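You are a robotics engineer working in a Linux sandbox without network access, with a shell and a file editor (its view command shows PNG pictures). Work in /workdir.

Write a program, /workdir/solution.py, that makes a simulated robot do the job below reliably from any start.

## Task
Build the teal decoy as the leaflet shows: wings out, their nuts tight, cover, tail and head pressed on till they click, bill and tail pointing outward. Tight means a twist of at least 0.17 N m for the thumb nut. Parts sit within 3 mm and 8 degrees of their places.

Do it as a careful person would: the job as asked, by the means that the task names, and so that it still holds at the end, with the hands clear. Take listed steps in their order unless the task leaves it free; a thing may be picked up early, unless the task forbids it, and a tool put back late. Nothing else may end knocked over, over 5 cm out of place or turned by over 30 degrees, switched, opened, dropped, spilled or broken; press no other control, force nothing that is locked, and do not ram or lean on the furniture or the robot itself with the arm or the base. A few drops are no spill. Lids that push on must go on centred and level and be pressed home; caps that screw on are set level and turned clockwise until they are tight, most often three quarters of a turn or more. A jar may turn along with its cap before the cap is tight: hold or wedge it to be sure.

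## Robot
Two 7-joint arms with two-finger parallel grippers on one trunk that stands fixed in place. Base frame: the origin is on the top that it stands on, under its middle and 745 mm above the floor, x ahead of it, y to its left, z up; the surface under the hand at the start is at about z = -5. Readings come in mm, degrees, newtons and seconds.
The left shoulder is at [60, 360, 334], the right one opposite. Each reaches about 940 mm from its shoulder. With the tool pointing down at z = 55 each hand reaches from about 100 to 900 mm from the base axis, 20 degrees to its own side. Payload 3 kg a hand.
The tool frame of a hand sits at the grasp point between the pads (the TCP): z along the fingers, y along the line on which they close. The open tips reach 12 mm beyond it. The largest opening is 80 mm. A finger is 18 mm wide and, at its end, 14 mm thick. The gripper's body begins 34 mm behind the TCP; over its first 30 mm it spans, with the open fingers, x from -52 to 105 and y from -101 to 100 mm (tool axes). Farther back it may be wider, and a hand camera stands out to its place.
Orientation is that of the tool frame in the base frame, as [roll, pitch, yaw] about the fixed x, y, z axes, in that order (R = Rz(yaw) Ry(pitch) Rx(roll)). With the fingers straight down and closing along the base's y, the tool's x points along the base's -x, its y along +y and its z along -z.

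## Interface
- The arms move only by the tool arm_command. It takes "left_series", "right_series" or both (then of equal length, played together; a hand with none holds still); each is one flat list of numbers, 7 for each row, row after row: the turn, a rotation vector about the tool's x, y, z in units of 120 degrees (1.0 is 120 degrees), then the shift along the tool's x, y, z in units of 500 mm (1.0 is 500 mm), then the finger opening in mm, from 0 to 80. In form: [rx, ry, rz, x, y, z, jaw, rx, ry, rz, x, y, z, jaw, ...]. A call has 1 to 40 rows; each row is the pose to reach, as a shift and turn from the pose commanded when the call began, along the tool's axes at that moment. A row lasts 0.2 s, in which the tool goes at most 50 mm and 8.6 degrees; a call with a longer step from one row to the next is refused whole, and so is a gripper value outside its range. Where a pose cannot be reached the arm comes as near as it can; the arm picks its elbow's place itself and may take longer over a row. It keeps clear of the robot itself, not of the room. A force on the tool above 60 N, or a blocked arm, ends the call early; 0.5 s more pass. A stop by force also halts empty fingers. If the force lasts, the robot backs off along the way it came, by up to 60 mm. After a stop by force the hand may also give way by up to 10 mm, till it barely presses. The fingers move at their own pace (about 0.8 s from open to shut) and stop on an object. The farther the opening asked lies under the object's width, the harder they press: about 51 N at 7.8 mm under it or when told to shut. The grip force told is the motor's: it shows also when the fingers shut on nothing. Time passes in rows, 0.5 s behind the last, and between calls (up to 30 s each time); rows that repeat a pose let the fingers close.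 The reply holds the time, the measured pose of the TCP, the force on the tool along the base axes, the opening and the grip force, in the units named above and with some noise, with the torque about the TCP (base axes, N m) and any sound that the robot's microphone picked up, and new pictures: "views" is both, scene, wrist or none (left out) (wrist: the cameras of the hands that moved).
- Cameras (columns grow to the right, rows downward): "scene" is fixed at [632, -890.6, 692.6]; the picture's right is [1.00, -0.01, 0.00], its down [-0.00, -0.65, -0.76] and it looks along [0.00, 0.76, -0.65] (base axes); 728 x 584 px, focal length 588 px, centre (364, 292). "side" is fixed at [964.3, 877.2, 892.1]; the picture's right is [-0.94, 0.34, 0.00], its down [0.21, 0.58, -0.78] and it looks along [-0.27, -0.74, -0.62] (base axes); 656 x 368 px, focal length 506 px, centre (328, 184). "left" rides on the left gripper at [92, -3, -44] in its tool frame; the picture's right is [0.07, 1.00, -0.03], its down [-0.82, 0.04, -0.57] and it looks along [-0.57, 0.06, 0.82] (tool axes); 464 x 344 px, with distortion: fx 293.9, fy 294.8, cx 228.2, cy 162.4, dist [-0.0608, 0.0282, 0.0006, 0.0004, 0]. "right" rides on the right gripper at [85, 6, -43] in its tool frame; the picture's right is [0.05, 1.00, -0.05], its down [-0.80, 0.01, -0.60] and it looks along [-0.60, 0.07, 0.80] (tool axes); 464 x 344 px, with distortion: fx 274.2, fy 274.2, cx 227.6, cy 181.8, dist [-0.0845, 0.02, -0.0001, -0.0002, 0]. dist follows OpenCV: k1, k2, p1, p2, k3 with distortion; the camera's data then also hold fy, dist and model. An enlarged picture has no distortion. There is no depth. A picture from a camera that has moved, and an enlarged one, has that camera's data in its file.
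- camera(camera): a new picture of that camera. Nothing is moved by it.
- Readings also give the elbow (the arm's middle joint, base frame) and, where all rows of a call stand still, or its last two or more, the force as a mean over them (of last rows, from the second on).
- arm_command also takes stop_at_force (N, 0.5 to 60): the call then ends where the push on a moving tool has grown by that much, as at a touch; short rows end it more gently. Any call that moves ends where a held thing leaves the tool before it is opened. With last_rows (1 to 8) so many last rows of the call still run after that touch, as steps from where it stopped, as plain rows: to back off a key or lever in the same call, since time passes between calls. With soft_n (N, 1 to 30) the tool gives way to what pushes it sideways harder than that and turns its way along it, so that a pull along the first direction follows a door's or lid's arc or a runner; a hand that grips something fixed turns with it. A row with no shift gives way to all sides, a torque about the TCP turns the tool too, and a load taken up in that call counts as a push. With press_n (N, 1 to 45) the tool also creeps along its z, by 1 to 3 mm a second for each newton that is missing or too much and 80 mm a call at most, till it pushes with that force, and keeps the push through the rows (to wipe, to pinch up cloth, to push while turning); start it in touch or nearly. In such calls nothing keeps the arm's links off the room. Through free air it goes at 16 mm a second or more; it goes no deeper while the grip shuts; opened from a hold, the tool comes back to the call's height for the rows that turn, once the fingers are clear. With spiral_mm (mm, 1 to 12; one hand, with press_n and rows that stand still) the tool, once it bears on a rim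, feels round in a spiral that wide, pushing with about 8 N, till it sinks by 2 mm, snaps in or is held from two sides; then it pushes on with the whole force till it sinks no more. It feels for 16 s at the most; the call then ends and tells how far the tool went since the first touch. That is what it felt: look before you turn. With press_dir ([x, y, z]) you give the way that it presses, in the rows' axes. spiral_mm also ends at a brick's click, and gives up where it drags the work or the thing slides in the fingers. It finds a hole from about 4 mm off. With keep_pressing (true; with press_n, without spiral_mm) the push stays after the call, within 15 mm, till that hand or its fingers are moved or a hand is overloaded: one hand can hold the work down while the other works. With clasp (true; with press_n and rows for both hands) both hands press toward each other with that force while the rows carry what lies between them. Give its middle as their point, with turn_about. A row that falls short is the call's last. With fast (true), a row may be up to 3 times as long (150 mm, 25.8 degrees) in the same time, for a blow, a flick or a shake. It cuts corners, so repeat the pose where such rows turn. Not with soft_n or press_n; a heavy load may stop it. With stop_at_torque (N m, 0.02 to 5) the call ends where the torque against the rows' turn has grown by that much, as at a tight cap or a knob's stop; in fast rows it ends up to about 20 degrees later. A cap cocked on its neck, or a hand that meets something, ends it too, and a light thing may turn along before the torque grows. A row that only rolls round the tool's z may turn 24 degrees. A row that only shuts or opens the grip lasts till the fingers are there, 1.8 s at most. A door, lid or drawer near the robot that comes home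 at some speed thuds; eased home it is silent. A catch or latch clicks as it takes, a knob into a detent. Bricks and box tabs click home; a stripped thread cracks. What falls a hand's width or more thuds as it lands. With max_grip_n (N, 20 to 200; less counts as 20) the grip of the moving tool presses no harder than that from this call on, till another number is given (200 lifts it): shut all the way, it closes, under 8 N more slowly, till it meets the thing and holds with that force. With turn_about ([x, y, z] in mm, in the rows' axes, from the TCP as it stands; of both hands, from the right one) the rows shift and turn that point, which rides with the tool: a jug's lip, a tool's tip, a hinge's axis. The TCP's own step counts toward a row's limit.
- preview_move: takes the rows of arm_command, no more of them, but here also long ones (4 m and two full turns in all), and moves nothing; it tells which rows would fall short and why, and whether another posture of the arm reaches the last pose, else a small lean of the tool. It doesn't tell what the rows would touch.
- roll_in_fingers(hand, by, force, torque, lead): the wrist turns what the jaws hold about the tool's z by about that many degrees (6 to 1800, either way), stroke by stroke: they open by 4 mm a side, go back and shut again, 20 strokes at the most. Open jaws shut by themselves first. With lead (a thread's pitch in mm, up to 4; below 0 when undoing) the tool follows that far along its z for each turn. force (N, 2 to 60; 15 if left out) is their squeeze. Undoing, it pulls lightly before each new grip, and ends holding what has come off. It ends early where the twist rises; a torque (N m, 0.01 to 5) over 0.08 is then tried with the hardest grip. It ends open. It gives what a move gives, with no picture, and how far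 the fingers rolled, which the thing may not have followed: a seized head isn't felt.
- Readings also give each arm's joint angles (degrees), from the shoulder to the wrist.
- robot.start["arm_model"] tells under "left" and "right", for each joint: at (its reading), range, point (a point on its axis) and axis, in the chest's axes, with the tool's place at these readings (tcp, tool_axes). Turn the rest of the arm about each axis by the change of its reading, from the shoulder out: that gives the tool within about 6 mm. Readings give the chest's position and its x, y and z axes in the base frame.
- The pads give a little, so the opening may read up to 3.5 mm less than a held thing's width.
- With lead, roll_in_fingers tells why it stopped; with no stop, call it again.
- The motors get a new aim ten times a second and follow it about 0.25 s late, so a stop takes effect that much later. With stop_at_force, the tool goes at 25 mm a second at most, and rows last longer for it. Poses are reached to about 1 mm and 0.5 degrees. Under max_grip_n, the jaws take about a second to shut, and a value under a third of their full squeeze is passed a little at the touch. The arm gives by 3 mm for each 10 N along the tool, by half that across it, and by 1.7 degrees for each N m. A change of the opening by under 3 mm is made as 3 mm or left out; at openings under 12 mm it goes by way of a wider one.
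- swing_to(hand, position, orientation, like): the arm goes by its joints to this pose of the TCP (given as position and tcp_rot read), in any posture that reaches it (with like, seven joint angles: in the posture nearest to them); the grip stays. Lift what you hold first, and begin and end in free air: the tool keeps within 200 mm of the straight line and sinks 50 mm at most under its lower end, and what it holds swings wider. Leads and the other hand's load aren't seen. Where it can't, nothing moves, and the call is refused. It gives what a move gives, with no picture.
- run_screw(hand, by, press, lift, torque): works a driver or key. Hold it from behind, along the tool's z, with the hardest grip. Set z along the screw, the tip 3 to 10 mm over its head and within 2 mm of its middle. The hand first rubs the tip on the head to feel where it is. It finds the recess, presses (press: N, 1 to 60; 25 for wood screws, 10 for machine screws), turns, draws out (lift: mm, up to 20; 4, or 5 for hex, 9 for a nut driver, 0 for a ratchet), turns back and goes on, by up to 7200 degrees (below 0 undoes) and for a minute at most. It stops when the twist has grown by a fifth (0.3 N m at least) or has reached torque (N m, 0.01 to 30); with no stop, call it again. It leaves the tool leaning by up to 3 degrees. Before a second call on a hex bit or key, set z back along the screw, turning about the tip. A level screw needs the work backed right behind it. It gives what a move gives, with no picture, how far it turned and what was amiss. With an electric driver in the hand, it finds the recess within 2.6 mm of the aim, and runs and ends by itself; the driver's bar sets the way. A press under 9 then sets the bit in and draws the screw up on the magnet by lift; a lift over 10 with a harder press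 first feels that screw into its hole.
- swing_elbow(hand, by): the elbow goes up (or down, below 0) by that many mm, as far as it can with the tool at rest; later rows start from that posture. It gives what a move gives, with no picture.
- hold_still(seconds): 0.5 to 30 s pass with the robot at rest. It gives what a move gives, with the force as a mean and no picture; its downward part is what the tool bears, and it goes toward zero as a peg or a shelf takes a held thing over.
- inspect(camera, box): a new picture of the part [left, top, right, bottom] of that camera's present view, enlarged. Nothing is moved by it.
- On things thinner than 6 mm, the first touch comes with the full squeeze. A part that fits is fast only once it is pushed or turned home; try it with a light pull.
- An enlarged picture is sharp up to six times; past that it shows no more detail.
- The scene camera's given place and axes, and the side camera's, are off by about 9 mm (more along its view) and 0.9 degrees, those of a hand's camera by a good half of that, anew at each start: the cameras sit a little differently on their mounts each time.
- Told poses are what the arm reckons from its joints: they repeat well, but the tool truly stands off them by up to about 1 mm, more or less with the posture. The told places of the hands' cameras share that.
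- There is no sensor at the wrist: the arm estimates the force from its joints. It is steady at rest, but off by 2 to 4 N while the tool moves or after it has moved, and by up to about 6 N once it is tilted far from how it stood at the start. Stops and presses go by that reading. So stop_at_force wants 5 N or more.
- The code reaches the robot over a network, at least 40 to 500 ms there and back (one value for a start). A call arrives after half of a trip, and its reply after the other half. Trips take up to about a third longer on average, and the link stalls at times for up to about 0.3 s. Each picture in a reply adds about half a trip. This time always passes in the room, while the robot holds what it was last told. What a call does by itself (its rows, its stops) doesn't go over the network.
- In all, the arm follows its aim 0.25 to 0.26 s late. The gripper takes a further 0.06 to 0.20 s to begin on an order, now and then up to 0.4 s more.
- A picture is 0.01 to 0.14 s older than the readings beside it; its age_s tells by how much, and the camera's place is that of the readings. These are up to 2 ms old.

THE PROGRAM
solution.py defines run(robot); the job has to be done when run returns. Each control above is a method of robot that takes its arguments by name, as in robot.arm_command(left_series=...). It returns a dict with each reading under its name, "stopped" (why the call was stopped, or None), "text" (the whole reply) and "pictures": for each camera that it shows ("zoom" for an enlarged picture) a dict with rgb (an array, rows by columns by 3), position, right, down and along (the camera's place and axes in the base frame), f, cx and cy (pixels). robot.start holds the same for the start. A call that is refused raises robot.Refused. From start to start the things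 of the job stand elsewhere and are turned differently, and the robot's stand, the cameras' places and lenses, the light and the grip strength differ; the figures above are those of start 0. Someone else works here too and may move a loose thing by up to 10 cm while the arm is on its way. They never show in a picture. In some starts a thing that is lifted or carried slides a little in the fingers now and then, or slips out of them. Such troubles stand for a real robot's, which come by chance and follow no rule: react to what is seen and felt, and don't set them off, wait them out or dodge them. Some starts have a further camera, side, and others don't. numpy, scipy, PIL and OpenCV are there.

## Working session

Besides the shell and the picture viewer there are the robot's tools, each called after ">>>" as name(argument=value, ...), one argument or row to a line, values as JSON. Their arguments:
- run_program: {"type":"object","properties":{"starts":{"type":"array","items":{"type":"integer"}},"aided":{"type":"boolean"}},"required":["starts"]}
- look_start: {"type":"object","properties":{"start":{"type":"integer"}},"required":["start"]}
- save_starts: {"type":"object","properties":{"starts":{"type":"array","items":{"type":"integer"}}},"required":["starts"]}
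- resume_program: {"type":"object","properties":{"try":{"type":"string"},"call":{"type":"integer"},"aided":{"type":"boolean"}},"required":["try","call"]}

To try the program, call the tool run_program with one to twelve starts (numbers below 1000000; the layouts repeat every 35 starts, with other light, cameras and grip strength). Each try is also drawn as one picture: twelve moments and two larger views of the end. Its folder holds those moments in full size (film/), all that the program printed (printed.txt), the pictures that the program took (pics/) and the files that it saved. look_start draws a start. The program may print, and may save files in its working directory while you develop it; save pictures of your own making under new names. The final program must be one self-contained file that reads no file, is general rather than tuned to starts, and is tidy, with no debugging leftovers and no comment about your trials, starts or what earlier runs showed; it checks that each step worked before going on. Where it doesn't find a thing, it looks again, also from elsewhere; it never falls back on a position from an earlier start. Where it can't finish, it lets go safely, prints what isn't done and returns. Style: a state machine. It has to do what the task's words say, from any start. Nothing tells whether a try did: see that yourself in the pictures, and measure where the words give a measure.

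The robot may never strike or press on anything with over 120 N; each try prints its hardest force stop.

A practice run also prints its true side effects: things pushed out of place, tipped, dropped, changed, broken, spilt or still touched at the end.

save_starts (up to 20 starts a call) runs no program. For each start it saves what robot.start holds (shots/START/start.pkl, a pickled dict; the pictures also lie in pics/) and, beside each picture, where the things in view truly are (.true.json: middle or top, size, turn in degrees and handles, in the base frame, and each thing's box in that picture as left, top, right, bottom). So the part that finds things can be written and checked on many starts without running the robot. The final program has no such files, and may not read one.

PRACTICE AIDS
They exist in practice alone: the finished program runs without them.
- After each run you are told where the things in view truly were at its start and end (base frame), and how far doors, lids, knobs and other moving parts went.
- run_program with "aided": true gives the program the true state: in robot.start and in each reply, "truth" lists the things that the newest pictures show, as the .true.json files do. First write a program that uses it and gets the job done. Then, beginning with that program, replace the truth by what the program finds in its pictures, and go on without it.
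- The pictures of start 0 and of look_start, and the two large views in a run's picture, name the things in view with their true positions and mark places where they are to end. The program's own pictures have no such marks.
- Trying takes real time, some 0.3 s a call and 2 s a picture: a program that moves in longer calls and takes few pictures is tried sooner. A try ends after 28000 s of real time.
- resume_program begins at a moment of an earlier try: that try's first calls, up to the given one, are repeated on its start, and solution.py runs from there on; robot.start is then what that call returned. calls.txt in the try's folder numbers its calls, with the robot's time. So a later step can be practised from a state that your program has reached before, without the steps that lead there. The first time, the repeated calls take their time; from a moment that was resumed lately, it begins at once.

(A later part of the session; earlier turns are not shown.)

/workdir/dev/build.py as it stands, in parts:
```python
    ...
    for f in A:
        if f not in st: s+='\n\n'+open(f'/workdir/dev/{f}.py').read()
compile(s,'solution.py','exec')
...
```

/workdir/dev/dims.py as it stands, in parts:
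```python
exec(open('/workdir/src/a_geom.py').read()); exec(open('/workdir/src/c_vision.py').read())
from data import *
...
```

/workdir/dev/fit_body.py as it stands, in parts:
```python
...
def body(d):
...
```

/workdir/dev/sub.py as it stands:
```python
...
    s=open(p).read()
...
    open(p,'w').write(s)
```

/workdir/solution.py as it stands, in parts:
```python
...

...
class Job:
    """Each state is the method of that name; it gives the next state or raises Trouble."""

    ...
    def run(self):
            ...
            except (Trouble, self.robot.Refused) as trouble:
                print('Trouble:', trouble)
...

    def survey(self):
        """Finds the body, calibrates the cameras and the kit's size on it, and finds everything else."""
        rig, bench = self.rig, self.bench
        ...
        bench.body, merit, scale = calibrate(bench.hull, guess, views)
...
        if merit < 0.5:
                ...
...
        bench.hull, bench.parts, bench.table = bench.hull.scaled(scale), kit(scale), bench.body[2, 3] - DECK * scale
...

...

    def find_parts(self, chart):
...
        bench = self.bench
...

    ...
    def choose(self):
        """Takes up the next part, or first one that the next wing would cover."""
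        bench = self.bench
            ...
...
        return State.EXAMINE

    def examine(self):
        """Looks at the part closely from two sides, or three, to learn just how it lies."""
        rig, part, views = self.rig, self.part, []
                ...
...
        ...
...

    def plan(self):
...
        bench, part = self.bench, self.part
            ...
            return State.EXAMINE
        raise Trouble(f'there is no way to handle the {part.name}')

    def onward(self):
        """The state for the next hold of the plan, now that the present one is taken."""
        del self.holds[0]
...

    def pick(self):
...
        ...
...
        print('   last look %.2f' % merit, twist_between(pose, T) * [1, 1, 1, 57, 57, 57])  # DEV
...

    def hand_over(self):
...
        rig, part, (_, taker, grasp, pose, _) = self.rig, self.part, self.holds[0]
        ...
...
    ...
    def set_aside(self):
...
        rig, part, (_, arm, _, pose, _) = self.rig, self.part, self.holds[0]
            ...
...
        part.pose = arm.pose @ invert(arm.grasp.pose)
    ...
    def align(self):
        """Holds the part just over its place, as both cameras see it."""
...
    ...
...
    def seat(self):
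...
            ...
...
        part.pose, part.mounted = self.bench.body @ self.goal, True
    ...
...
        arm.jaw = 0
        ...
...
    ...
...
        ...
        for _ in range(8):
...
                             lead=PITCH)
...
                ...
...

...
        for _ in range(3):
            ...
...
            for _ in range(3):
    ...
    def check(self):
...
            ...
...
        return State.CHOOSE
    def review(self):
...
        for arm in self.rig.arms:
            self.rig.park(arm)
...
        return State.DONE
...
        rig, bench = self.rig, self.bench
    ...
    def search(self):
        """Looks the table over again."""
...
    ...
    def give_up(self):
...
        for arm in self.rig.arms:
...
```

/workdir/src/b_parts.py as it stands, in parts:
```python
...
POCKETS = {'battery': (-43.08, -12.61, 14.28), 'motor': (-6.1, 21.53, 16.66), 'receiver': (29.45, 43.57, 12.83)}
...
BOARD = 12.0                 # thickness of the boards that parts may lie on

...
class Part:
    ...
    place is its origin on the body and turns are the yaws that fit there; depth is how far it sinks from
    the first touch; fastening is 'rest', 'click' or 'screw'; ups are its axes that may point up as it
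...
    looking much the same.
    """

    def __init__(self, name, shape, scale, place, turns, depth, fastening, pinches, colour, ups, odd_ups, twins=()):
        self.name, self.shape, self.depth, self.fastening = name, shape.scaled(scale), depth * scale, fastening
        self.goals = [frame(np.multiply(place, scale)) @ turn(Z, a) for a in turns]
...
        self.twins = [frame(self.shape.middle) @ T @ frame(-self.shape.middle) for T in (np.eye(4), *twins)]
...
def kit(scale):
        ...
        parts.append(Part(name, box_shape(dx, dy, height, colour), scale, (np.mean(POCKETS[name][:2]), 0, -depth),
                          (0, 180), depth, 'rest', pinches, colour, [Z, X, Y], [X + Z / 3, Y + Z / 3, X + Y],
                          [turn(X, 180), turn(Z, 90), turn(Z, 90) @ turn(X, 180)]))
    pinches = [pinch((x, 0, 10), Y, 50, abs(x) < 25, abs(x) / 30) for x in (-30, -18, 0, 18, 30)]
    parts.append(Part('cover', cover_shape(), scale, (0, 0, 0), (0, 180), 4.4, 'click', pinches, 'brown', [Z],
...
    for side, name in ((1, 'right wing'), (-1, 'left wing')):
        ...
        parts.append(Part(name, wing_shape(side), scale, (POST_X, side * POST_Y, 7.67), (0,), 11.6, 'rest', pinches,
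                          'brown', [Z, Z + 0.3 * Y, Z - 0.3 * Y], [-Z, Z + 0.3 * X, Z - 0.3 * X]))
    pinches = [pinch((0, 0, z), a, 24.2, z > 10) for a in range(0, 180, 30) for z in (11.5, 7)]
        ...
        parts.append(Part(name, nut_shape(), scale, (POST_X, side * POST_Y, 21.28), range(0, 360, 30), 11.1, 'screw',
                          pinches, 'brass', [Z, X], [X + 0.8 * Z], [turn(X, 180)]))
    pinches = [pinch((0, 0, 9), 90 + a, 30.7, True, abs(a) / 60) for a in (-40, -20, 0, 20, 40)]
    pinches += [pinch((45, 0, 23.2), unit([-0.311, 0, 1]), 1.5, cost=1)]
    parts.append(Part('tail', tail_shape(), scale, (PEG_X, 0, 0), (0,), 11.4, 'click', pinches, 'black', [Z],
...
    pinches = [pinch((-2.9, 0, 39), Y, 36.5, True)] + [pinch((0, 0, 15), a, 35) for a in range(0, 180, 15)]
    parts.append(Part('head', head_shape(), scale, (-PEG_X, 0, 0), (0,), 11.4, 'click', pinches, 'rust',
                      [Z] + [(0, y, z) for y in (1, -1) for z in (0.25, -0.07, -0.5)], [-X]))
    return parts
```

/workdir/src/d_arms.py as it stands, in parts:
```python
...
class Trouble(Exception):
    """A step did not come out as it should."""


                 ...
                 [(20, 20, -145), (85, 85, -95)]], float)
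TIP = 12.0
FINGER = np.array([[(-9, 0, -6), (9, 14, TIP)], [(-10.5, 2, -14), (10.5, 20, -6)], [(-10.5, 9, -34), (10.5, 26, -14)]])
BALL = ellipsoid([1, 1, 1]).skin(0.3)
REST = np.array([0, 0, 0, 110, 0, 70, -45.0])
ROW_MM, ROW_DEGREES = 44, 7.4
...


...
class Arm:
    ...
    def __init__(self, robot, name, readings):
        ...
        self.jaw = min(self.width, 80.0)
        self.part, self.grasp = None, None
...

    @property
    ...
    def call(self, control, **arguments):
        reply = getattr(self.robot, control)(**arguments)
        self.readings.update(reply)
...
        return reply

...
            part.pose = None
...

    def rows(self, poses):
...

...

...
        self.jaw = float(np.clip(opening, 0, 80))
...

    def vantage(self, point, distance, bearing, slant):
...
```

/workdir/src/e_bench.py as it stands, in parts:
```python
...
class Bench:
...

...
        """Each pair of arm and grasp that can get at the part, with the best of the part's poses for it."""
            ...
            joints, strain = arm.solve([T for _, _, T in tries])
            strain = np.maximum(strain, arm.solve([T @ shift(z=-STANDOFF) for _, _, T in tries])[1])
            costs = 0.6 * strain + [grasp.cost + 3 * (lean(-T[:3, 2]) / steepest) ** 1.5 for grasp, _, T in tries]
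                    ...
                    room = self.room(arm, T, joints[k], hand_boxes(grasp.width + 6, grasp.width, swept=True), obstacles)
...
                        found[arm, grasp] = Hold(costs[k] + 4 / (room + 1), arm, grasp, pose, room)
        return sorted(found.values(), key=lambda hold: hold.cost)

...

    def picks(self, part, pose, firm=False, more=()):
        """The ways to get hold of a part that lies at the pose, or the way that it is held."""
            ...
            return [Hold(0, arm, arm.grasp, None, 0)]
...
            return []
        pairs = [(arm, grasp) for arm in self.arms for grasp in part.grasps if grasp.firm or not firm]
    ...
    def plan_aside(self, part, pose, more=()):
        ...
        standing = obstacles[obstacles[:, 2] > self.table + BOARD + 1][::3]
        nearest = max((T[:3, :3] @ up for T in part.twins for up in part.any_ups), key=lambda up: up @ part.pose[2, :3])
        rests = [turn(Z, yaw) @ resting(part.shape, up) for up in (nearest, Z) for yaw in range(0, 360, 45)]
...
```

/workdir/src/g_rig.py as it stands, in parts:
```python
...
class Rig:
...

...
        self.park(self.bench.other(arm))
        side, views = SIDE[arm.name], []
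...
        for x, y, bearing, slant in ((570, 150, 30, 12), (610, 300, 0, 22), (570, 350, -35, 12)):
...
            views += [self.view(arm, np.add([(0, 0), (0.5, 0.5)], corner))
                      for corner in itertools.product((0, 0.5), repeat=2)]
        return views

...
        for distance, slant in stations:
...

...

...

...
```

```bash
cd /workdir && python3 - <<'E'
def sub(p,*pairs):
    s=open(p).read()
    for a,b in zip(pairs[::2],pairs[1::2]):
        assert s.count(a)==1,(p,a,s.count(a)); s=s.replace(a,b)
    open(p,'w').write(s)
open('dev/sub.py','w').write('''def sub(p,*pairs):
    s=open(p).read()
    for a,b in zip(pairs[::2],pairs[1::2]):
        assert s.count(a)==1,(p,a,s.count(a)); s=s.replace(a,b)
    open(p,'w').write(s)
''')
sub('src/a_geom.py',"OTHER = {'left': 'right', 'right': 'left'}\n","")
sub('src/b_parts.py',
"BOARD = 12.0 ","PITCH = 1.0                  # of the studs' thread\nTIGHT = 0.17                 # N m\nBOARD = 12.0 ",
"""ups are its axes that may point up as it
    lies; twins are the turns about its middle that leave it looking much the same.""","""ups are its axes that may point up as it
    lies, and odd_ups those that may after a fall; twins are the turns about its middle that leave it
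    looking much the same.""",
"colour, ups, twins=()):","colour, ups, odd_ups, twins=()):",
"self.colour, self.ups = colour, unit(ups)","self.colour, self.ups, self.any_ups = colour, unit(ups), unit(ups + odd_ups)",
"colour, [Z, X, Y],\n","colour, [Z, X, Y], [X + Z / 3, Y + Z / 3, X + Y],\n",
"'brown', [Z],\n                      [turn(X, 180)]))","'brown', [Z],\n                      [-Z, Y, Z + Y / 4], [turn(X, 180)]))",
"[Z, (0, 0.3, 1), (0, -0.3, 1)]))","[Z, Z + 0.3 * Y, Z - 0.3 * Y], [-Z, Z + 0.3 * X, Z - 0.3 * X]))",
"'brass', [Z, X], ","'brass', [Z, X], [X + 0.8 * Z], ",
"pinches, 'black', [Z]))","pinches, 'black', [Z],\n                      [X / 6 - Z, Y - X / 7, -Y - X / 7, Z - 0.6 * X]))",
"for z in (0.25, -0.07, -0.5)]))","for z in (0.25, -0.07, -0.5)], [-X]))")
sub('src/d_arms.py',
'''    """A step did not come out as it should; remedy is the state to go on from, if a special one is needed."""

    def __init__(self, reason, remedy=None):
        super().__init__(reason)
        self.remedy = remedy
''','''    """A step did not come out as it should."""
''',
"ROW_MM, ROW_DEGREES = 44, 7.4\n","ROW_MM, ROW_DEGREES = 44, 7.4\nGIVE = np.array([0.18, 0.18, 0.35])   # mm for each newton on the tool\n",
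"        self.part, self.grasp = None, None\n","        self.part, self.grasp = None, None\n        self.heard = ''\n",
'''        self.readings.update(reply)
        return reply
''','''        self.readings.update(reply)
        self.heard += reply.get('heard') or ''
        self.confirm_hold(reply['stopped'] or '')
        return reply

    def confirm_hold(self, stop=''):
        if self.part and ('left the tool' in stop or self.width < self.grasp.width / 2 - 1):
            part, self.part = self.part, None
            part.pose = None
            raise Trouble(f'the {part.name} slipped out of the {self.name} hand')
''',
'''    def grip(self, opening, **options):
        self.jaw = float(np.clip(opening, 0, 80))
        self.follow([self.pose] * 3, **options)
''','''    def push(self, newtons, tare, twist=0.0):
        """One step toward a straight push down, free of side load; the hand may twist clockwise meanwhile."""
        step = np.clip((self.force - tare - newtons * Z) * GIVE, -3.5, 3.5)
        target = frame(step) @ self.pose @ turn(Z, twist)
        self.follow([nudge(self.pose, share * twist_between(self.pose, target)) for share in (0.5, 1)])

    def grip(self, opening):
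        self.jaw = float(np.clip(opening, 0, 80))
        self.follow([self.pose] * 3)
''')
sub('src/e_bench.py',
'''    def holds(self, pairs, poses, obstacles, steepest, standoff=STANDOFF):''','''    def holds(self, pairs, poses, obstacles, steepest):''',
"shift(z=-standoff)","shift(z=-STANDOFF)",
"                    if room > 1:\n","                    if room > (0 if grasp is arm.grasp else 1):\n",
'''    def picks(self, part, pose, firm=False, more=()):''','''    @staticmethod
    def lies_under(part, pose, clouds):
        overhead, skin = np.vstack([np.zeros((0, 3)), *clouds]), carry(pose, part.shape.skin(8))
        return cdist(overhead[overhead[:, 2] > skin[:, 2].max() + 10, :2], skin[:, :2]).min(initial=99) < 8

    def picks(self, part, pose, firm=False, more=()):''',
'''        overhead = np.vstack([np.zeros((0, 3)), *more] + [carry(p.pose, p.shape.skin(8)) for p in self.parts if p.mounted])
        skin = carry(pose, part.shape.skin(8))
        if cdist(overhead[overhead[:, 2] > skin[:, 2].max() + 25, :2], skin[:, :2]).min(initial=99) < 8:
''','''        if self.lies_under(part, pose, more):
''',
"for up in part.ups), key","for up in part.any_ups), key")
s=open('src/g_rig.py').read()
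s=s[:s.index("    def scan(self, arm):")]+'''    def scan(self, arm, aside=0):
        """Views from above of an arm's half of the table; aside shifts and turns the camera's stations."""
        self.park(self.bench.other(arm))
        side, views = SIDE[arm.name], []
        arm.jaw = 80
        for x, y, bearing, slant in ((570, 150, 30, 12), (610, 300, 0, 22), (570, 350, -35, 12)):
            point = x, side * (y + aside * (y - 250) / 30), 0
            self.travel(arm, *[arm.vantage(point, 430, side * bearing + a, slant) for a in (aside, 0)])
            views += [self.view(arm, np.add([(0, 0), (0.5, 0.5)], corner))
                      for corner in itertools.product((0, 0.5), repeat=2)]
        return views

    def circle(self, arm, shape, T, points, stations):
        """Views of the points around a thing, one by one from several sides; stations are distances and slants."""
        cameras = []
        for distance, slant in stations:
            self.face(arm, shape, T, distance, slant, cameras)
            cameras.append(arm.pose @ arm.camera)
            yield self.look(arm, points, 18)

    def surroundings(self, part, pose):
        """Points that span a part and the deck around its place."""
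        deck = carry(self.bench.body @ shift(*0.6 * part.goals[0][:2, 3]), circle(60))
        return np.vstack([carry(pose, part.shape.corners), deck])

    def sight_body(self, views, part, pose):
        """Brings the body's pose up to date, trusting the last view most, and makes the views agree on it."""
        bench, sightings = self.bench, []
        for view in views:
            shape, wings = bench.assembly(part)
            T, merit, _ = fit(shape, bench.body, [view], spread(2, 0.6, 0.08, 1.5), 6, [(part.shape, pose), *wings],
                              count=700)
            print('   body merit %.2f' % merit, twist_between(bench.body, T) * [1, 1, 1, 57, 57, 57])  # DEV
            if merit > 0.38:
                bench.move_body(T)
                sightings.append((view, T))
        if not sightings:
            raise Trouble('the body is not where it was')
        for view, T in sightings:
            view.told = bench.body @ invert(T) @ view.told

    def gauge(self, part, on_body):
        """Measures with both cameras how a part sits in the hand; on_body, also where the body is under it."""
        bench = self.bench
        arm = bench.holder(part)
        arm.confirm_hold()
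        guess = arm.pose @ invert(arm.grasp.pose)
        points = self.surroundings(part, guess) if on_body else carry(guess, part.shape.corners)
        views = [self.look(a, points, 16) for a in (bench.other(arm), arm)]
        if on_body:
            self.sight_body(views, part, guess)
        fits = [fit(part.shape, guess, views, sigma, reach, bench.things(), 0.3 if on_body else 1.5)
                for sigma, reach in ((spread(1, 1, 0.7, 0.7), 3), (spread(4, 4, 6, 3), 10))]
        T, merit, _ = fits[int(fits[1][1] > fits[0][1] + 0.05)]
        print('   held merit %.2f %.2f' % (fits[0][1], fits[1][1]), twist_between(invert(arm.pose) @ guess, invert(arm.pose) @ T) * [1, 1, 1, 57, 57, 57])  # DEV
        if merit < 0.4:
            raise Trouble(f'the {part.name} is not made out in the hand')
        arm.grasp = Grasp(invert(T) @ arm.pose, arm.grasp.width, 0, arm.grasp.firm)
        return T

    def misplacement(self, arm, part):
        """Looks at a part on the body; gives how far (mm, degrees) it is from its place."""
        bench = self.bench
        self.make_room(arm, part.pose[:3, 3])
        arm.jaw = 80
        views = list(self.circle(arm, part.shape, part.pose, self.surroundings(part, part.pose), ((240, 40), (240, 55))))
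        self.sight_body(views, part, part.pose)
        T, merit, _ = fit(part.shape, part.pose, views, spread(1, 3, 2.5, 2.5), 6, bench.things(part.shape), 0.3)
        print('   check %.2f' % merit, min((twist_between(np.eye(4), invert(bench.body @ g) @ T) * [1, 1, 1, 57, 57, 57] for g in part.goals), key=np.linalg.norm))  # DEV
        if merit < 0.4:
            return np.inf, np.inf
        part.pose = T
        return min((gap(bench.body @ goal, T) for goal in part.goals), key=lambda miss: miss[1])

    def take(self, arm, part, grasp, pose):
        """Moves the open hand in to a grasp on the part and closes it; backs out again if that fails."""
        target = pose @ grasp.pose
        before = target @ shift(z=(arm.pose[:3, 3] - target[:3, 3]) @ target[:3, 2])
        opening = arm.jaw
        arm.glide(before)
        if arm.feel(target, step=4) < 4:
            arm.grip(0)
            print('   took', arm.width, '%.1f' % grasp.width, arm.force, np.array(gap(arm.pose, target)))  # DEV
            if -6 < arm.width - grasp.width < 3:
                arm.part, arm.grasp = part, Grasp(invert(pose) @ arm.pose, grasp.width, 0, grasp.firm)
                return
            arm.grip(opening)
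        arm.glide(before)
        raise Trouble(f'the fingers did not get hold of the {part.name}')

    def let_go(self, arm, back=STANDOFF):
        arm.part = None
        arm.grip(max(arm.width, arm.grasp.width) + 6)
        arm.glide(arm.pose @ shift(z=-back))

    def lower(self, arm, target, enough):
        """Feels a held part down until it is near enough to the target; gives how far above that it stays."""
        tare = arm.force
        for attempt in range(3):
            if attempt == 1:
                for _ in range(4):
                    arm.push(12, tare)
            if attempt == 2:
                arm.follow([arm.pose] * 3, press_n=10, spiral_mm=3, press_dir=(-arm.pose[2, :3]).tolist())
            arm.feel(frame([*arm.pose[:2, 3], target[2, 3] - 6], target[:3, :3]) if attempt else shift(z=-6) @ target)
            short = arm.pose[2, 3] - target[2, 3]
            print('   short %.1f' % short, arm.force, twist_between(target, arm.pose)[:3])  # DEV
            if short < enough:
                break
        return short
'''
open('src/g_rig.py','w').write(s)
E
cat > src/h_job.py <<'E'


# ---------------------------------------------------------------- the state machine

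State = enum.Enum('State', 'SURVEY CHOOSE EXAMINE PLAN PICK HAND_OVER SET_ASIDE ALIGN SEAT PRESS SCREW TIGHTEN CHECK '
                           'REVIEW RECOVER SEARCH GIVE_UP DONE')
PATIENCE = 8   # troubles with one part before the job is given up


class Job:
    """Each state is the method of that name; it gives the next state or raises Trouble."""

    def __init__(self, robot):
        self.robot, self.rig = robot, Rig(robot)
        self.bench = self.rig.bench
        self.leaflet = carry(shift(345), leaflet_shape(90).skin(15))   # all that it may cover, until it is seen
        self.bench.fixtures = self.leaflet
        self.part, self.arm = None, None     # the part in work and the arm that puts it on
        self.holds, self.goal = [], None     # what is left of the plan, and the part's pose on the body
        self.aside = False                   # whether the part only goes to a free spot for now
        self.thread = 0.0                    # how far the nut has still to go down
        self.troubles = collections.Counter()
        self.fumbles = 0                     # troubles since the part was picked up
        self.not_there = []                  # where the part was looked for in vain

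    def run(self):
        state = State.SURVEY
        while state is not State.DONE:
            try:
                state = getattr(self, state.name.lower())()
            except (Trouble, self.robot.Refused) as trouble:
                print('Trouble:', trouble)
                self.troubles[self.part] += 1
                self.fumbles += 1
                state = State.RECOVER if self.troubles[self.part] <= PATIENCE else State.GIVE_UP

    def survey(self):
        """Finds the body, calibrates the cameras and the kit's size on it, and finds everything else."""
        rig, bench = self.rig, self.bench
        chart = self.chart()
        bench.body = chart.guesses(bench.hull, [Z], range(-20, 11, 6), 1 - footprint([]))[0]
        views, glances = chart.showing(carry(bench.body, circle(40)), 0.9), []
        for arm in rig.arms[::-1]:
            rig.park(bench.other(arm))
            views += rig.circle(arm, bench.hull, bench.body @ shift(z=20), carry(bench.body, rectangle(-80, 80, -40, 40, 10)),
                                ((330, 15), (170, 35), (240, 50), (320, 40), (180, 45)))
            rig.travel(arm, arm.vantage((220, 0, 100), 500, -150 * SIDE[arm.name], 50))
            glances.append(rig.view(arm))
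        ways = [bench.body @ turn(Z, a) for a in (0, 180)]
        guess = max(ways, key=lambda T: sum(fit(bench.hull, T, [v], spread(6, 6, 0.5, 2), 14)[1] for v in views))
        bench.body, merit, scale = calibrate(bench.hull, guess, views)
        print('   calibrated %.2f %.3f' % (merit, scale), bench.body[:3, 3])  # DEV
        if merit < 0.5:
            for arm in rig.arms:
                arm.mount[:] = np.eye(4)
            raise Trouble('the body is not found')
        bench.hull, bench.parts, bench.table = bench.hull.scaled(scale), kit(scale), bench.body[2, 3] - DECK * scale
        T, merit, _ = max((fit(leaflet_shape(), shift(290, y, bench.table) @ turn(Z, yaw), glances, spread(30, 1, 1, 6), 30)
                           for y in range(-80, 81, 40) for yaw in (-10, 0, 10)), key=lambda f: f[1])
        if merit > 0.55:
            self.leaflet = carry(T, leaflet_shape(5).skin(10))
        self.find_parts(Chart(chart.views, bench.table))
        return State.CHOOSE

    def chart(self):
        """Scans the table, from other stations after each trouble."""
        aside = (0, 0, 15, -15, 30)[self.troubles[self.part] % 5]
        return Chart([view for arm in self.rig.arms for view in self.rig.scan(arm, aside)], self.bench.table)

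    def find_parts(self, chart):
        """Finds the loose parts, the large ones first; the one in work may have fallen anywhere and any way up."""
        bench = self.bench
        loose = sorted((p for p in bench.parts if not p.mounted), key=lambda p: (p is self.part, -p.shape.radius))
        levels = [bench.table, bench.table + BOARD]
        for part in loose:
            part.pose = None
        for part in loose:
            things = bench.things()
            vain = footprint([(Shape([ellipsoid([8, 8, 8])]), frame(point)) for point in self.not_there if part is self.part])
            found = chart.find(part, part.ups, levels, things, 1 - (footprint(things) | vain))
            if found[1] < 0.55 and part is self.part:
                odd = chart.find(part, part.any_ups, levels, things, 1 - (footprint(things[:1]) | vain))
                aboard = chart.find(part, part.any_ups, [bench.body[2, 3] + 4], things, footprint(things[:1]) & ~vain)
                found = max(found, odd, aboard, key=lambda f: f[1])
            part.pose = found[0] if found[1] > 0.36 else None
            print('   found', part.name, '%.2f' % found[1], carry(found[0], part.shape.middle), '%.0f' % lean(found[0][:3, 2]))  # DEV
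        boards, bench.spots = chart.ground(bench.things())
        bench.fixtures = np.vstack([self.leaflet, boards])

    def wings_to_come(self):
        bench = self.bench
        return [carry(bench.body @ p.goals[0], p.shape.skin()) for p in bench.parts[:bench.parts.index(self.part)]
                if 'wing' in p.name and not p.mounted]

    def choose(self):
        """Takes up the next part, or first one that the next wing would cover."""
        bench = self.bench
        waiting = [part for part in bench.parts if not part.mounted]
        if not waiting:
            return State.REVIEW
        self.aside = True
        for self.part in waiting[1:] if 'wing' in waiting[0].name else ():
            pose, wings = self.part.pose, self.wings_to_come()
            if pose is not None and not bench.plan(self.part, pose, wings) and bench.plan_aside(self.part, pose, wings):
                return State.EXAMINE
        self.part, self.aside = waiting[0], False
        if self.part.pose is None:
            self.not_there = []
            raise Trouble(f'the {self.part.name} is not found')
        return State.EXAMINE

    def examine(self):
        """Looks at the part closely from two sides, or three, to learn just how it lies."""
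        rig, part, views = self.rig, self.part, []
        arm, T = rig.free_arm(part.pose[:3, 3]), part.pose
        arm.jaw = 80
        for view in rig.circle(arm, part.shape, T, carry(T, part.shape.corners), ((200, 35), (200, 45), (200, 40))):
            views.append(view)
            if len(views) > 1:
                T, merit = fit_part(part, T, views, self.bench.things(part.shape))
                print('   examined %.2f' % merit, carry(T, part.shape.middle), '%.1f' % lean(T[:3, 2]))  # DEV
                if merit > (0.6 if len(views) == 2 else 0.5):
                    part.pose, self.not_there = T, []
                    return State.PLAN
        self.not_there.append(carry(part.pose, part.shape.middle))
        raise Trouble(f'the {part.name} is not where it was')

    def plan(self):
        """Chooses the holds that bring the part to its place or, failing that, to a better spot."""
        bench, part = self.bench, self.part
        pose = None if bench.holder(part) else part.pose
        direct = not self.aside and bench.plan(part, pose)
        detour = not direct and bench.plan_aside(part, pose, self.wings_to_come())
        self.holds, self.aside = direct or detour or bench.plan(part, pose, handovers=2), bool(detour)
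        if self.holds:
            print('   plan', self.aside, [(h.arm.name, round(h.cost, 1), round(h.room, 1), None if h.pose is None else round(lean(-(h.pose @ h.grasp.pose)[:3, 2]))) for h in self.holds])  # DEV
            return self.onward() if pose is None else State.PICK
        self.troubles[part] += 1
        others = [p for p in bench.parts if p is not part and not p.mounted and p.pose is not None]
        if pose is not None and others and self.troubles[part] <= PATIENCE:
            skin = carry(pose, part.shape.skin(8))
            self.part, self.aside = min(others, key=lambda p: cdist(skin, carry(p.pose, p.shape.skin(8))).min()), True
            return State.EXAMINE
        raise Trouble(f'there is no way to handle the {part.name}')

    def onward(self):
        """The state for the next hold of the plan, now that the present one is taken."""
        del self.holds[0]
        return State.HAND_OVER if len(self.holds) > 1 else State.SET_ASIDE if self.aside else State.ALIGN

    def pick(self):
        """Takes the part up, after a last look from just above it."""
        rig, bench, part, (_, arm, grasp, pose, room) = self.rig, self.bench, self.part, self.holds[0]
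        grasp.cost += 1
        rig.make_room(arm, pose[:3, 3])
        arm.jaw = min(80, grasp.width + 6 + min(room, 10))
        rig.travel(arm, pose @ grasp.pose @ shift(z=-STANDOFF))
        view = rig.look(arm, carry(pose, part.shape.corners))
        T, merit, _ = fit(part.shape, pose, [view], spread(1.5, 0.3, 0.2, 1), 4, bench.things(part.shape))
        print('   last look %.2f' % merit, twist_between(pose, T) * [1, 1, 1, 57, 57, 57])  # DEV
        if merit < 0.45:
            raise Trouble(f'the {part.name} is not where it was')
        rig.take(arm, part, grasp, T)
        self.fumbles = 0
        if bench.lies_under(part, T, [carry(B, shape.skin(8)) for shape, B in bench.things(part.shape)]):
            arm.glide(arm.pose @ shift(z=-70))
        else:
            arm.glide(shift(z=30) @ arm.pose @ shift(z=-15))
        return self.onward()

    def hand_over(self):
        """Passes the part to the other hand, which takes it from another side."""
        rig, part, (_, taker, grasp, pose, _) = self.rig, self.part, self.holds[0]
        giver = self.bench.holder(part)
        rig.park(taker)
        rig.travel(giver, pose @ giver.grasp.pose)
        taker.jaw = grasp.width + 10
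        rig.travel(taker, pose @ grasp.pose @ shift(z=-70))
        T = rig.gauge(part, False)
        if room_between(giver.grasp, grasp) < 0.5:
            raise Trouble(f'the {part.name} has slid in the fingers')
        rig.take(taker, part, grasp, T)
        rig.let_go(giver, 70)
        rig.park(giver)
        return self.onward()

    def set_aside(self):
        """Puts the part down on a free spot."""
        rig, part, (_, arm, _, pose, _) = self.rig, self.part, self.holds[0]
        rig.make_room(arm, pose[:3, 3])
        target = pose @ arm.grasp.pose
        rig.travel(arm, shift(z=30) @ target)
        if arm.feel(shift(z=-BOARD - 10) @ target, 6) < 2:
            arm.glide(shift(z=30) @ target)
            self.bench.spots[cdist(self.bench.spots[:, :2], [pose[:2, 3]])[:, 0] < 80, 3] = 0
            raise Trouble(f'nothing bears the {part.name} there')
        part.pose = arm.pose @ invert(arm.grasp.pose)
        rig.let_go(arm)
        self.troubles[part] += 1
        return State.CHOOSE if self.troubles[part] <= PATIENCE else State.GIVE_UP

    def align(self):
        """Holds the part just over its place, as both cameras see it."""
        rig, bench, part, (_, arm, grasp, pose, _) = self.rig, self.bench, self.part, self.holds[0]
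        self.arm, self.goal = arm, invert(bench.body) @ pose
        rig.make_room(arm, pose[:3, 3], 300)
        hover = shift(z=part.depth + 28) @ pose
        rig.travel(arm, hover @ arm.grasp.pose)
        bench.other(arm).jaw = 80
        rig.face(bench.other(arm), part.shape, hover, 330, 65 - 10 * (self.fumbles % 3), [arm.pose @ arm.camera])
        rig.gauge(part, True)
        if max(gap(grasp.pose, arm.grasp.pose)) > 2 and not bench.seats(part, [(arm, arm.grasp)]):
            raise Trouble(f'the {part.name} has slid in the fingers')
        arm.glide(shift(z=part.depth + 24) @ bench.body @ self.goal @ arm.grasp.pose)
        return State.SEAT

    def seated(self):
        """The tool's pose with the part home."""
        return self.bench.body @ self.goal @ self.arm.grasp.pose

    def seat(self):
        """Lowers the part into its pocket or onto its peg, by feel."""
        rig, part, arm, target = self.rig, self.part, self.arm, self.seated()
        enough = 2 if part.fastening == 'rest' else part.depth - 1.8
        arm.heard, tare = '', arm.force
        short = rig.lower(arm, target, enough)
        if short >= enough:
            arm.glide(shift(z=part.depth + 24 - short) @ arm.pose)
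            raise Trouble(f'the {part.name} does not go into its place')
        part.pose, part.mounted = self.bench.body @ self.goal, True
        if part.fastening == 'screw':
            arm.part, self.thread = None, short
            return State.SCREW
        for _ in range(6):
            if arm.pose[2, 3] > target[2, 3] + 3:
                arm.push(14, tare)
        rig.let_go(arm)
        return State.PRESS if part.fastening == 'click' else State.CHECK

    def clicked(self):
        return 'snap' in self.arm.heard or 'click' in self.arm.heard

    def press(self):
        """Presses on top of the part with the shut fingers until it clicks."""
        rig, part, arm = self.rig, self.part, self.arm
        top = frame(carry(self.bench.body @ self.goal, (0, 0, part.shape.solids[part.crown].rings[..., 2].max())) + 12 * Z)
        yaw = heading(arm.pose[:3, 1]) - 90
        arm.jaw = 0
        rig.travel(arm, *[shift(z=22) @ top @ turn(Z, yaw + a) @ turn(Y, 180) for a in (0, 45, -45, 180)])
        tare = arm.force
        short = arm.feel(shift(z=-27) @ arm.pose) - 5
        print('   top at %.1f' % short)  # DEV
        for newtons in (10, 18, 26, 34, 42, 48, 52, 52, 52, 52, 52):
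            arm.push(newtons, tare)
            print('   press', arm.force - tare, arm.pose[:3, 3] - top[:3, 3])  # DEV
            if self.clicked() or arm.force[2] - tare[2] > 50 or gap(arm.pose, top)[0] > part.depth + 2:
                break
        arm.glide(shift(z=STANDOFF) @ arm.pose)
        return State.CHECK

    def screw(self):
        """Runs the nut down its stud with a light grip, until it meets the wing."""
        arm, level = self.arm, self.seated()[2, 3]
        self.rig.park(self.bench.other(arm))
        for _ in range(8):
            reply = arm.call('roll_in_fingers', hand=arm.name, by=min(360 * (self.thread / PITCH + 0.7), 1800), force=18,
                             lead=PITCH)
            self.thread -= reply['fingers rolled'] / 360 * PITCH
            print('   thread %.1f' % self.thread, arm.pose[:3, 3] - self.seated()[:3, 3])  # DEV
            arm.jaw = arm.width
            arm.glide(shift(z=level + max(self.thread - 1, -1) - arm.pose[2, 3]) @ arm.pose)
            if self.thread < (1.0 if reply['stopped'] else -0.6) * PITCH:
                return State.TIGHTEN
        raise Trouble(f'the {self.part.name} does not run down its stud')

    def tighten(self):
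        """Twists the nut with the full grip, pushing down so that the body cannot turn along."""
        rig, arm, twists = self.rig, self.arm, []
        for _ in range(3):
            back = (heading(self.bench.body[:3, 0]) + 25 - heading(arm.pose[:3, 1])) % 180
            back += 180 * round((arm.joints[6] - back + 60) / 180)
            arm.sweep([arm.pose @ turn(Z, -a) for a in np.linspace(0, back, int(abs(back) / ROW_DEGREES) + 2)[1:]])
            start, tare, idle = arm.pose, arm.force, [arm.torque[2]]
            arm.grip(0)
            if abs(arm.width - arm.grasp.width) > 5:
                raise Trouble(f'the {self.part.name} is not between the fingers')
            for _ in range(3):
                arm.push(20, tare)
                idle.append(arm.torque[2])
            twists = []
            while len(twists) < 12 and sum(twists[-3:]) / 3 < TIGHT + 0.12:
                arm.push(20, tare, twist=4)
                twists.append(arm.torque[2] - np.mean(idle))
            print('   twists', np.array(idle), np.array(twists), arm.pose[:3, 3] - self.seated()[:3, 3])  # DEV
            for _ in range(2):
                arm.push(0, tare)
            arm.grip(arm.grasp.width + 8)
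            arm.glide(frame(start[:3, 3], arm.pose[:3, :3]))
            if len(twists) < 12 or np.mean(twists[4:]) < TIGHT / 2:
                break
        if len(twists) == 12 and np.mean(twists[4:]) < TIGHT:
            self.troubles[self.part] += 2
            self.thread = 0.0
            return State.SCREW if self.troubles[self.part] <= PATIENCE else State.GIVE_UP
        arm.glide(shift(z=STANDOFF) @ arm.pose)
        return State.CHECK

    def check(self):
        """Makes sure by eye that the part sits in its place."""
        part = self.part
        distance, angle = self.rig.misplacement(self.arm, part)
        silent = part.fastening == 'click' and not self.clicked()
        if distance > (1.2 if silent else 2.5) or (angle > 7 and part.fastening != 'screw'):
            part.mounted = part.fastening != 'rest' and not silent
            raise Trouble(f'the {part.name} does not sit in its place')
        return State.CHOOSE

    def review(self):
        """Takes the hands away from the finished decoy."""
        for arm in self.rig.arms:
            self.rig.park(arm)
        print('The decoy is built.')
        return State.DONE

    def recover(self):
        """After any trouble: finds the body anew, and goes on with the part if it is still in a hand."""
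        rig, bench = self.rig, self.bench
        if not bench.parts:
            return State.SURVEY
        for arm in rig.arms:
            arm.confirm_hold()
        arm = rig.free_arm(bench.body[:3, 3])
        rig.park(arm)
        arm.jaw = 80
        shape = bench.assembly()[0]
        views = list(rig.circle(arm, shape, bench.body, carry(bench.body, circle(200)), ((400, 15), (400, 30), (400, 30))))
        guesses = [bench.body] + Chart(views, bench.table).guesses(shape, [Z], [bench.table], 1 - footprint([]), 3)
        fits = [fit(shape, T @ turn(Z, a), views, spread(4, 0.5, 0.05, 2), 8, count=500) for T in guesses for a in (0, 180)]
        T, merit, _ = max(fits, key=lambda f: f[1])
        print('   body anew', np.array([f[1] for f in fits]), twist_between(bench.body, T) * [1, 1, 1, 57, 57, 57])  # DEV
        if merit < 0.35:
            raise Trouble('the body is not found')
        bench.move_body(T)
        if not bench.holder(self.part):
            return State.SEARCH
        self.aside = self.aside or self.fumbles > 2
        return State.PLAN

    def search(self):
        """Looks the table over again."""
        self.find_parts(self.chart())
        return State.CHOOSE

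    def give_up(self):
        """Puts down what is held, takes the hands away and tells what is left to do."""
        print('Not done:', ', '.join(p.name for p in self.bench.parts or kit(1) if p is self.part or not p.mounted))
        for arm in self.rig.arms:
            try:
                self.rig.park(arm)
                if arm.part:
                    arm.feel(shift(z=self.bench.table - arm.pose[2, 3]) @ arm.pose, 6, step=5)
                    self.rig.let_go(arm, 120)
            except (Trouble, self.robot.Refused) as trouble:
                print('Trouble:', trouble)
        return State.DONE


def run(robot):
    Job(robot).run()
E
python3 - <<'E'
import sys; sys.path.insert(0,'/workdir/dev')
from sub import sub
sub('/workdir/src/h_job.py',"""        top = frame(carry(self.bench.body @ self.goal, (0, 0, part.shape.solids[part.crown].rings[..., 2].max())) + 12 * Z)
""","""        skin = part.shape.skin(1.5)
        height = skin[np.linalg.norm(skin[:, :2], axis=1) < 8, 2].max()
        top = frame(carry(self.bench.body @ self.goal, (height + TIP) * Z))
""","rig, arm, twists = self.rig, self.arm, []","arm, twists = self.arm, []")
sub('/workdir/src/d_arms.py',"FINGER = np.array([[(-9, 0, -6), (9, 14, 12)],","TIP = 12.0\nFINGER = np.array([[(-9, 0, -6), (9, 14, TIP)],")
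E
python3 -m pyflakes --version; python3 dev/build.py logwrap
```

```text
1802 lines
python3.13: No module named pyflakes
```

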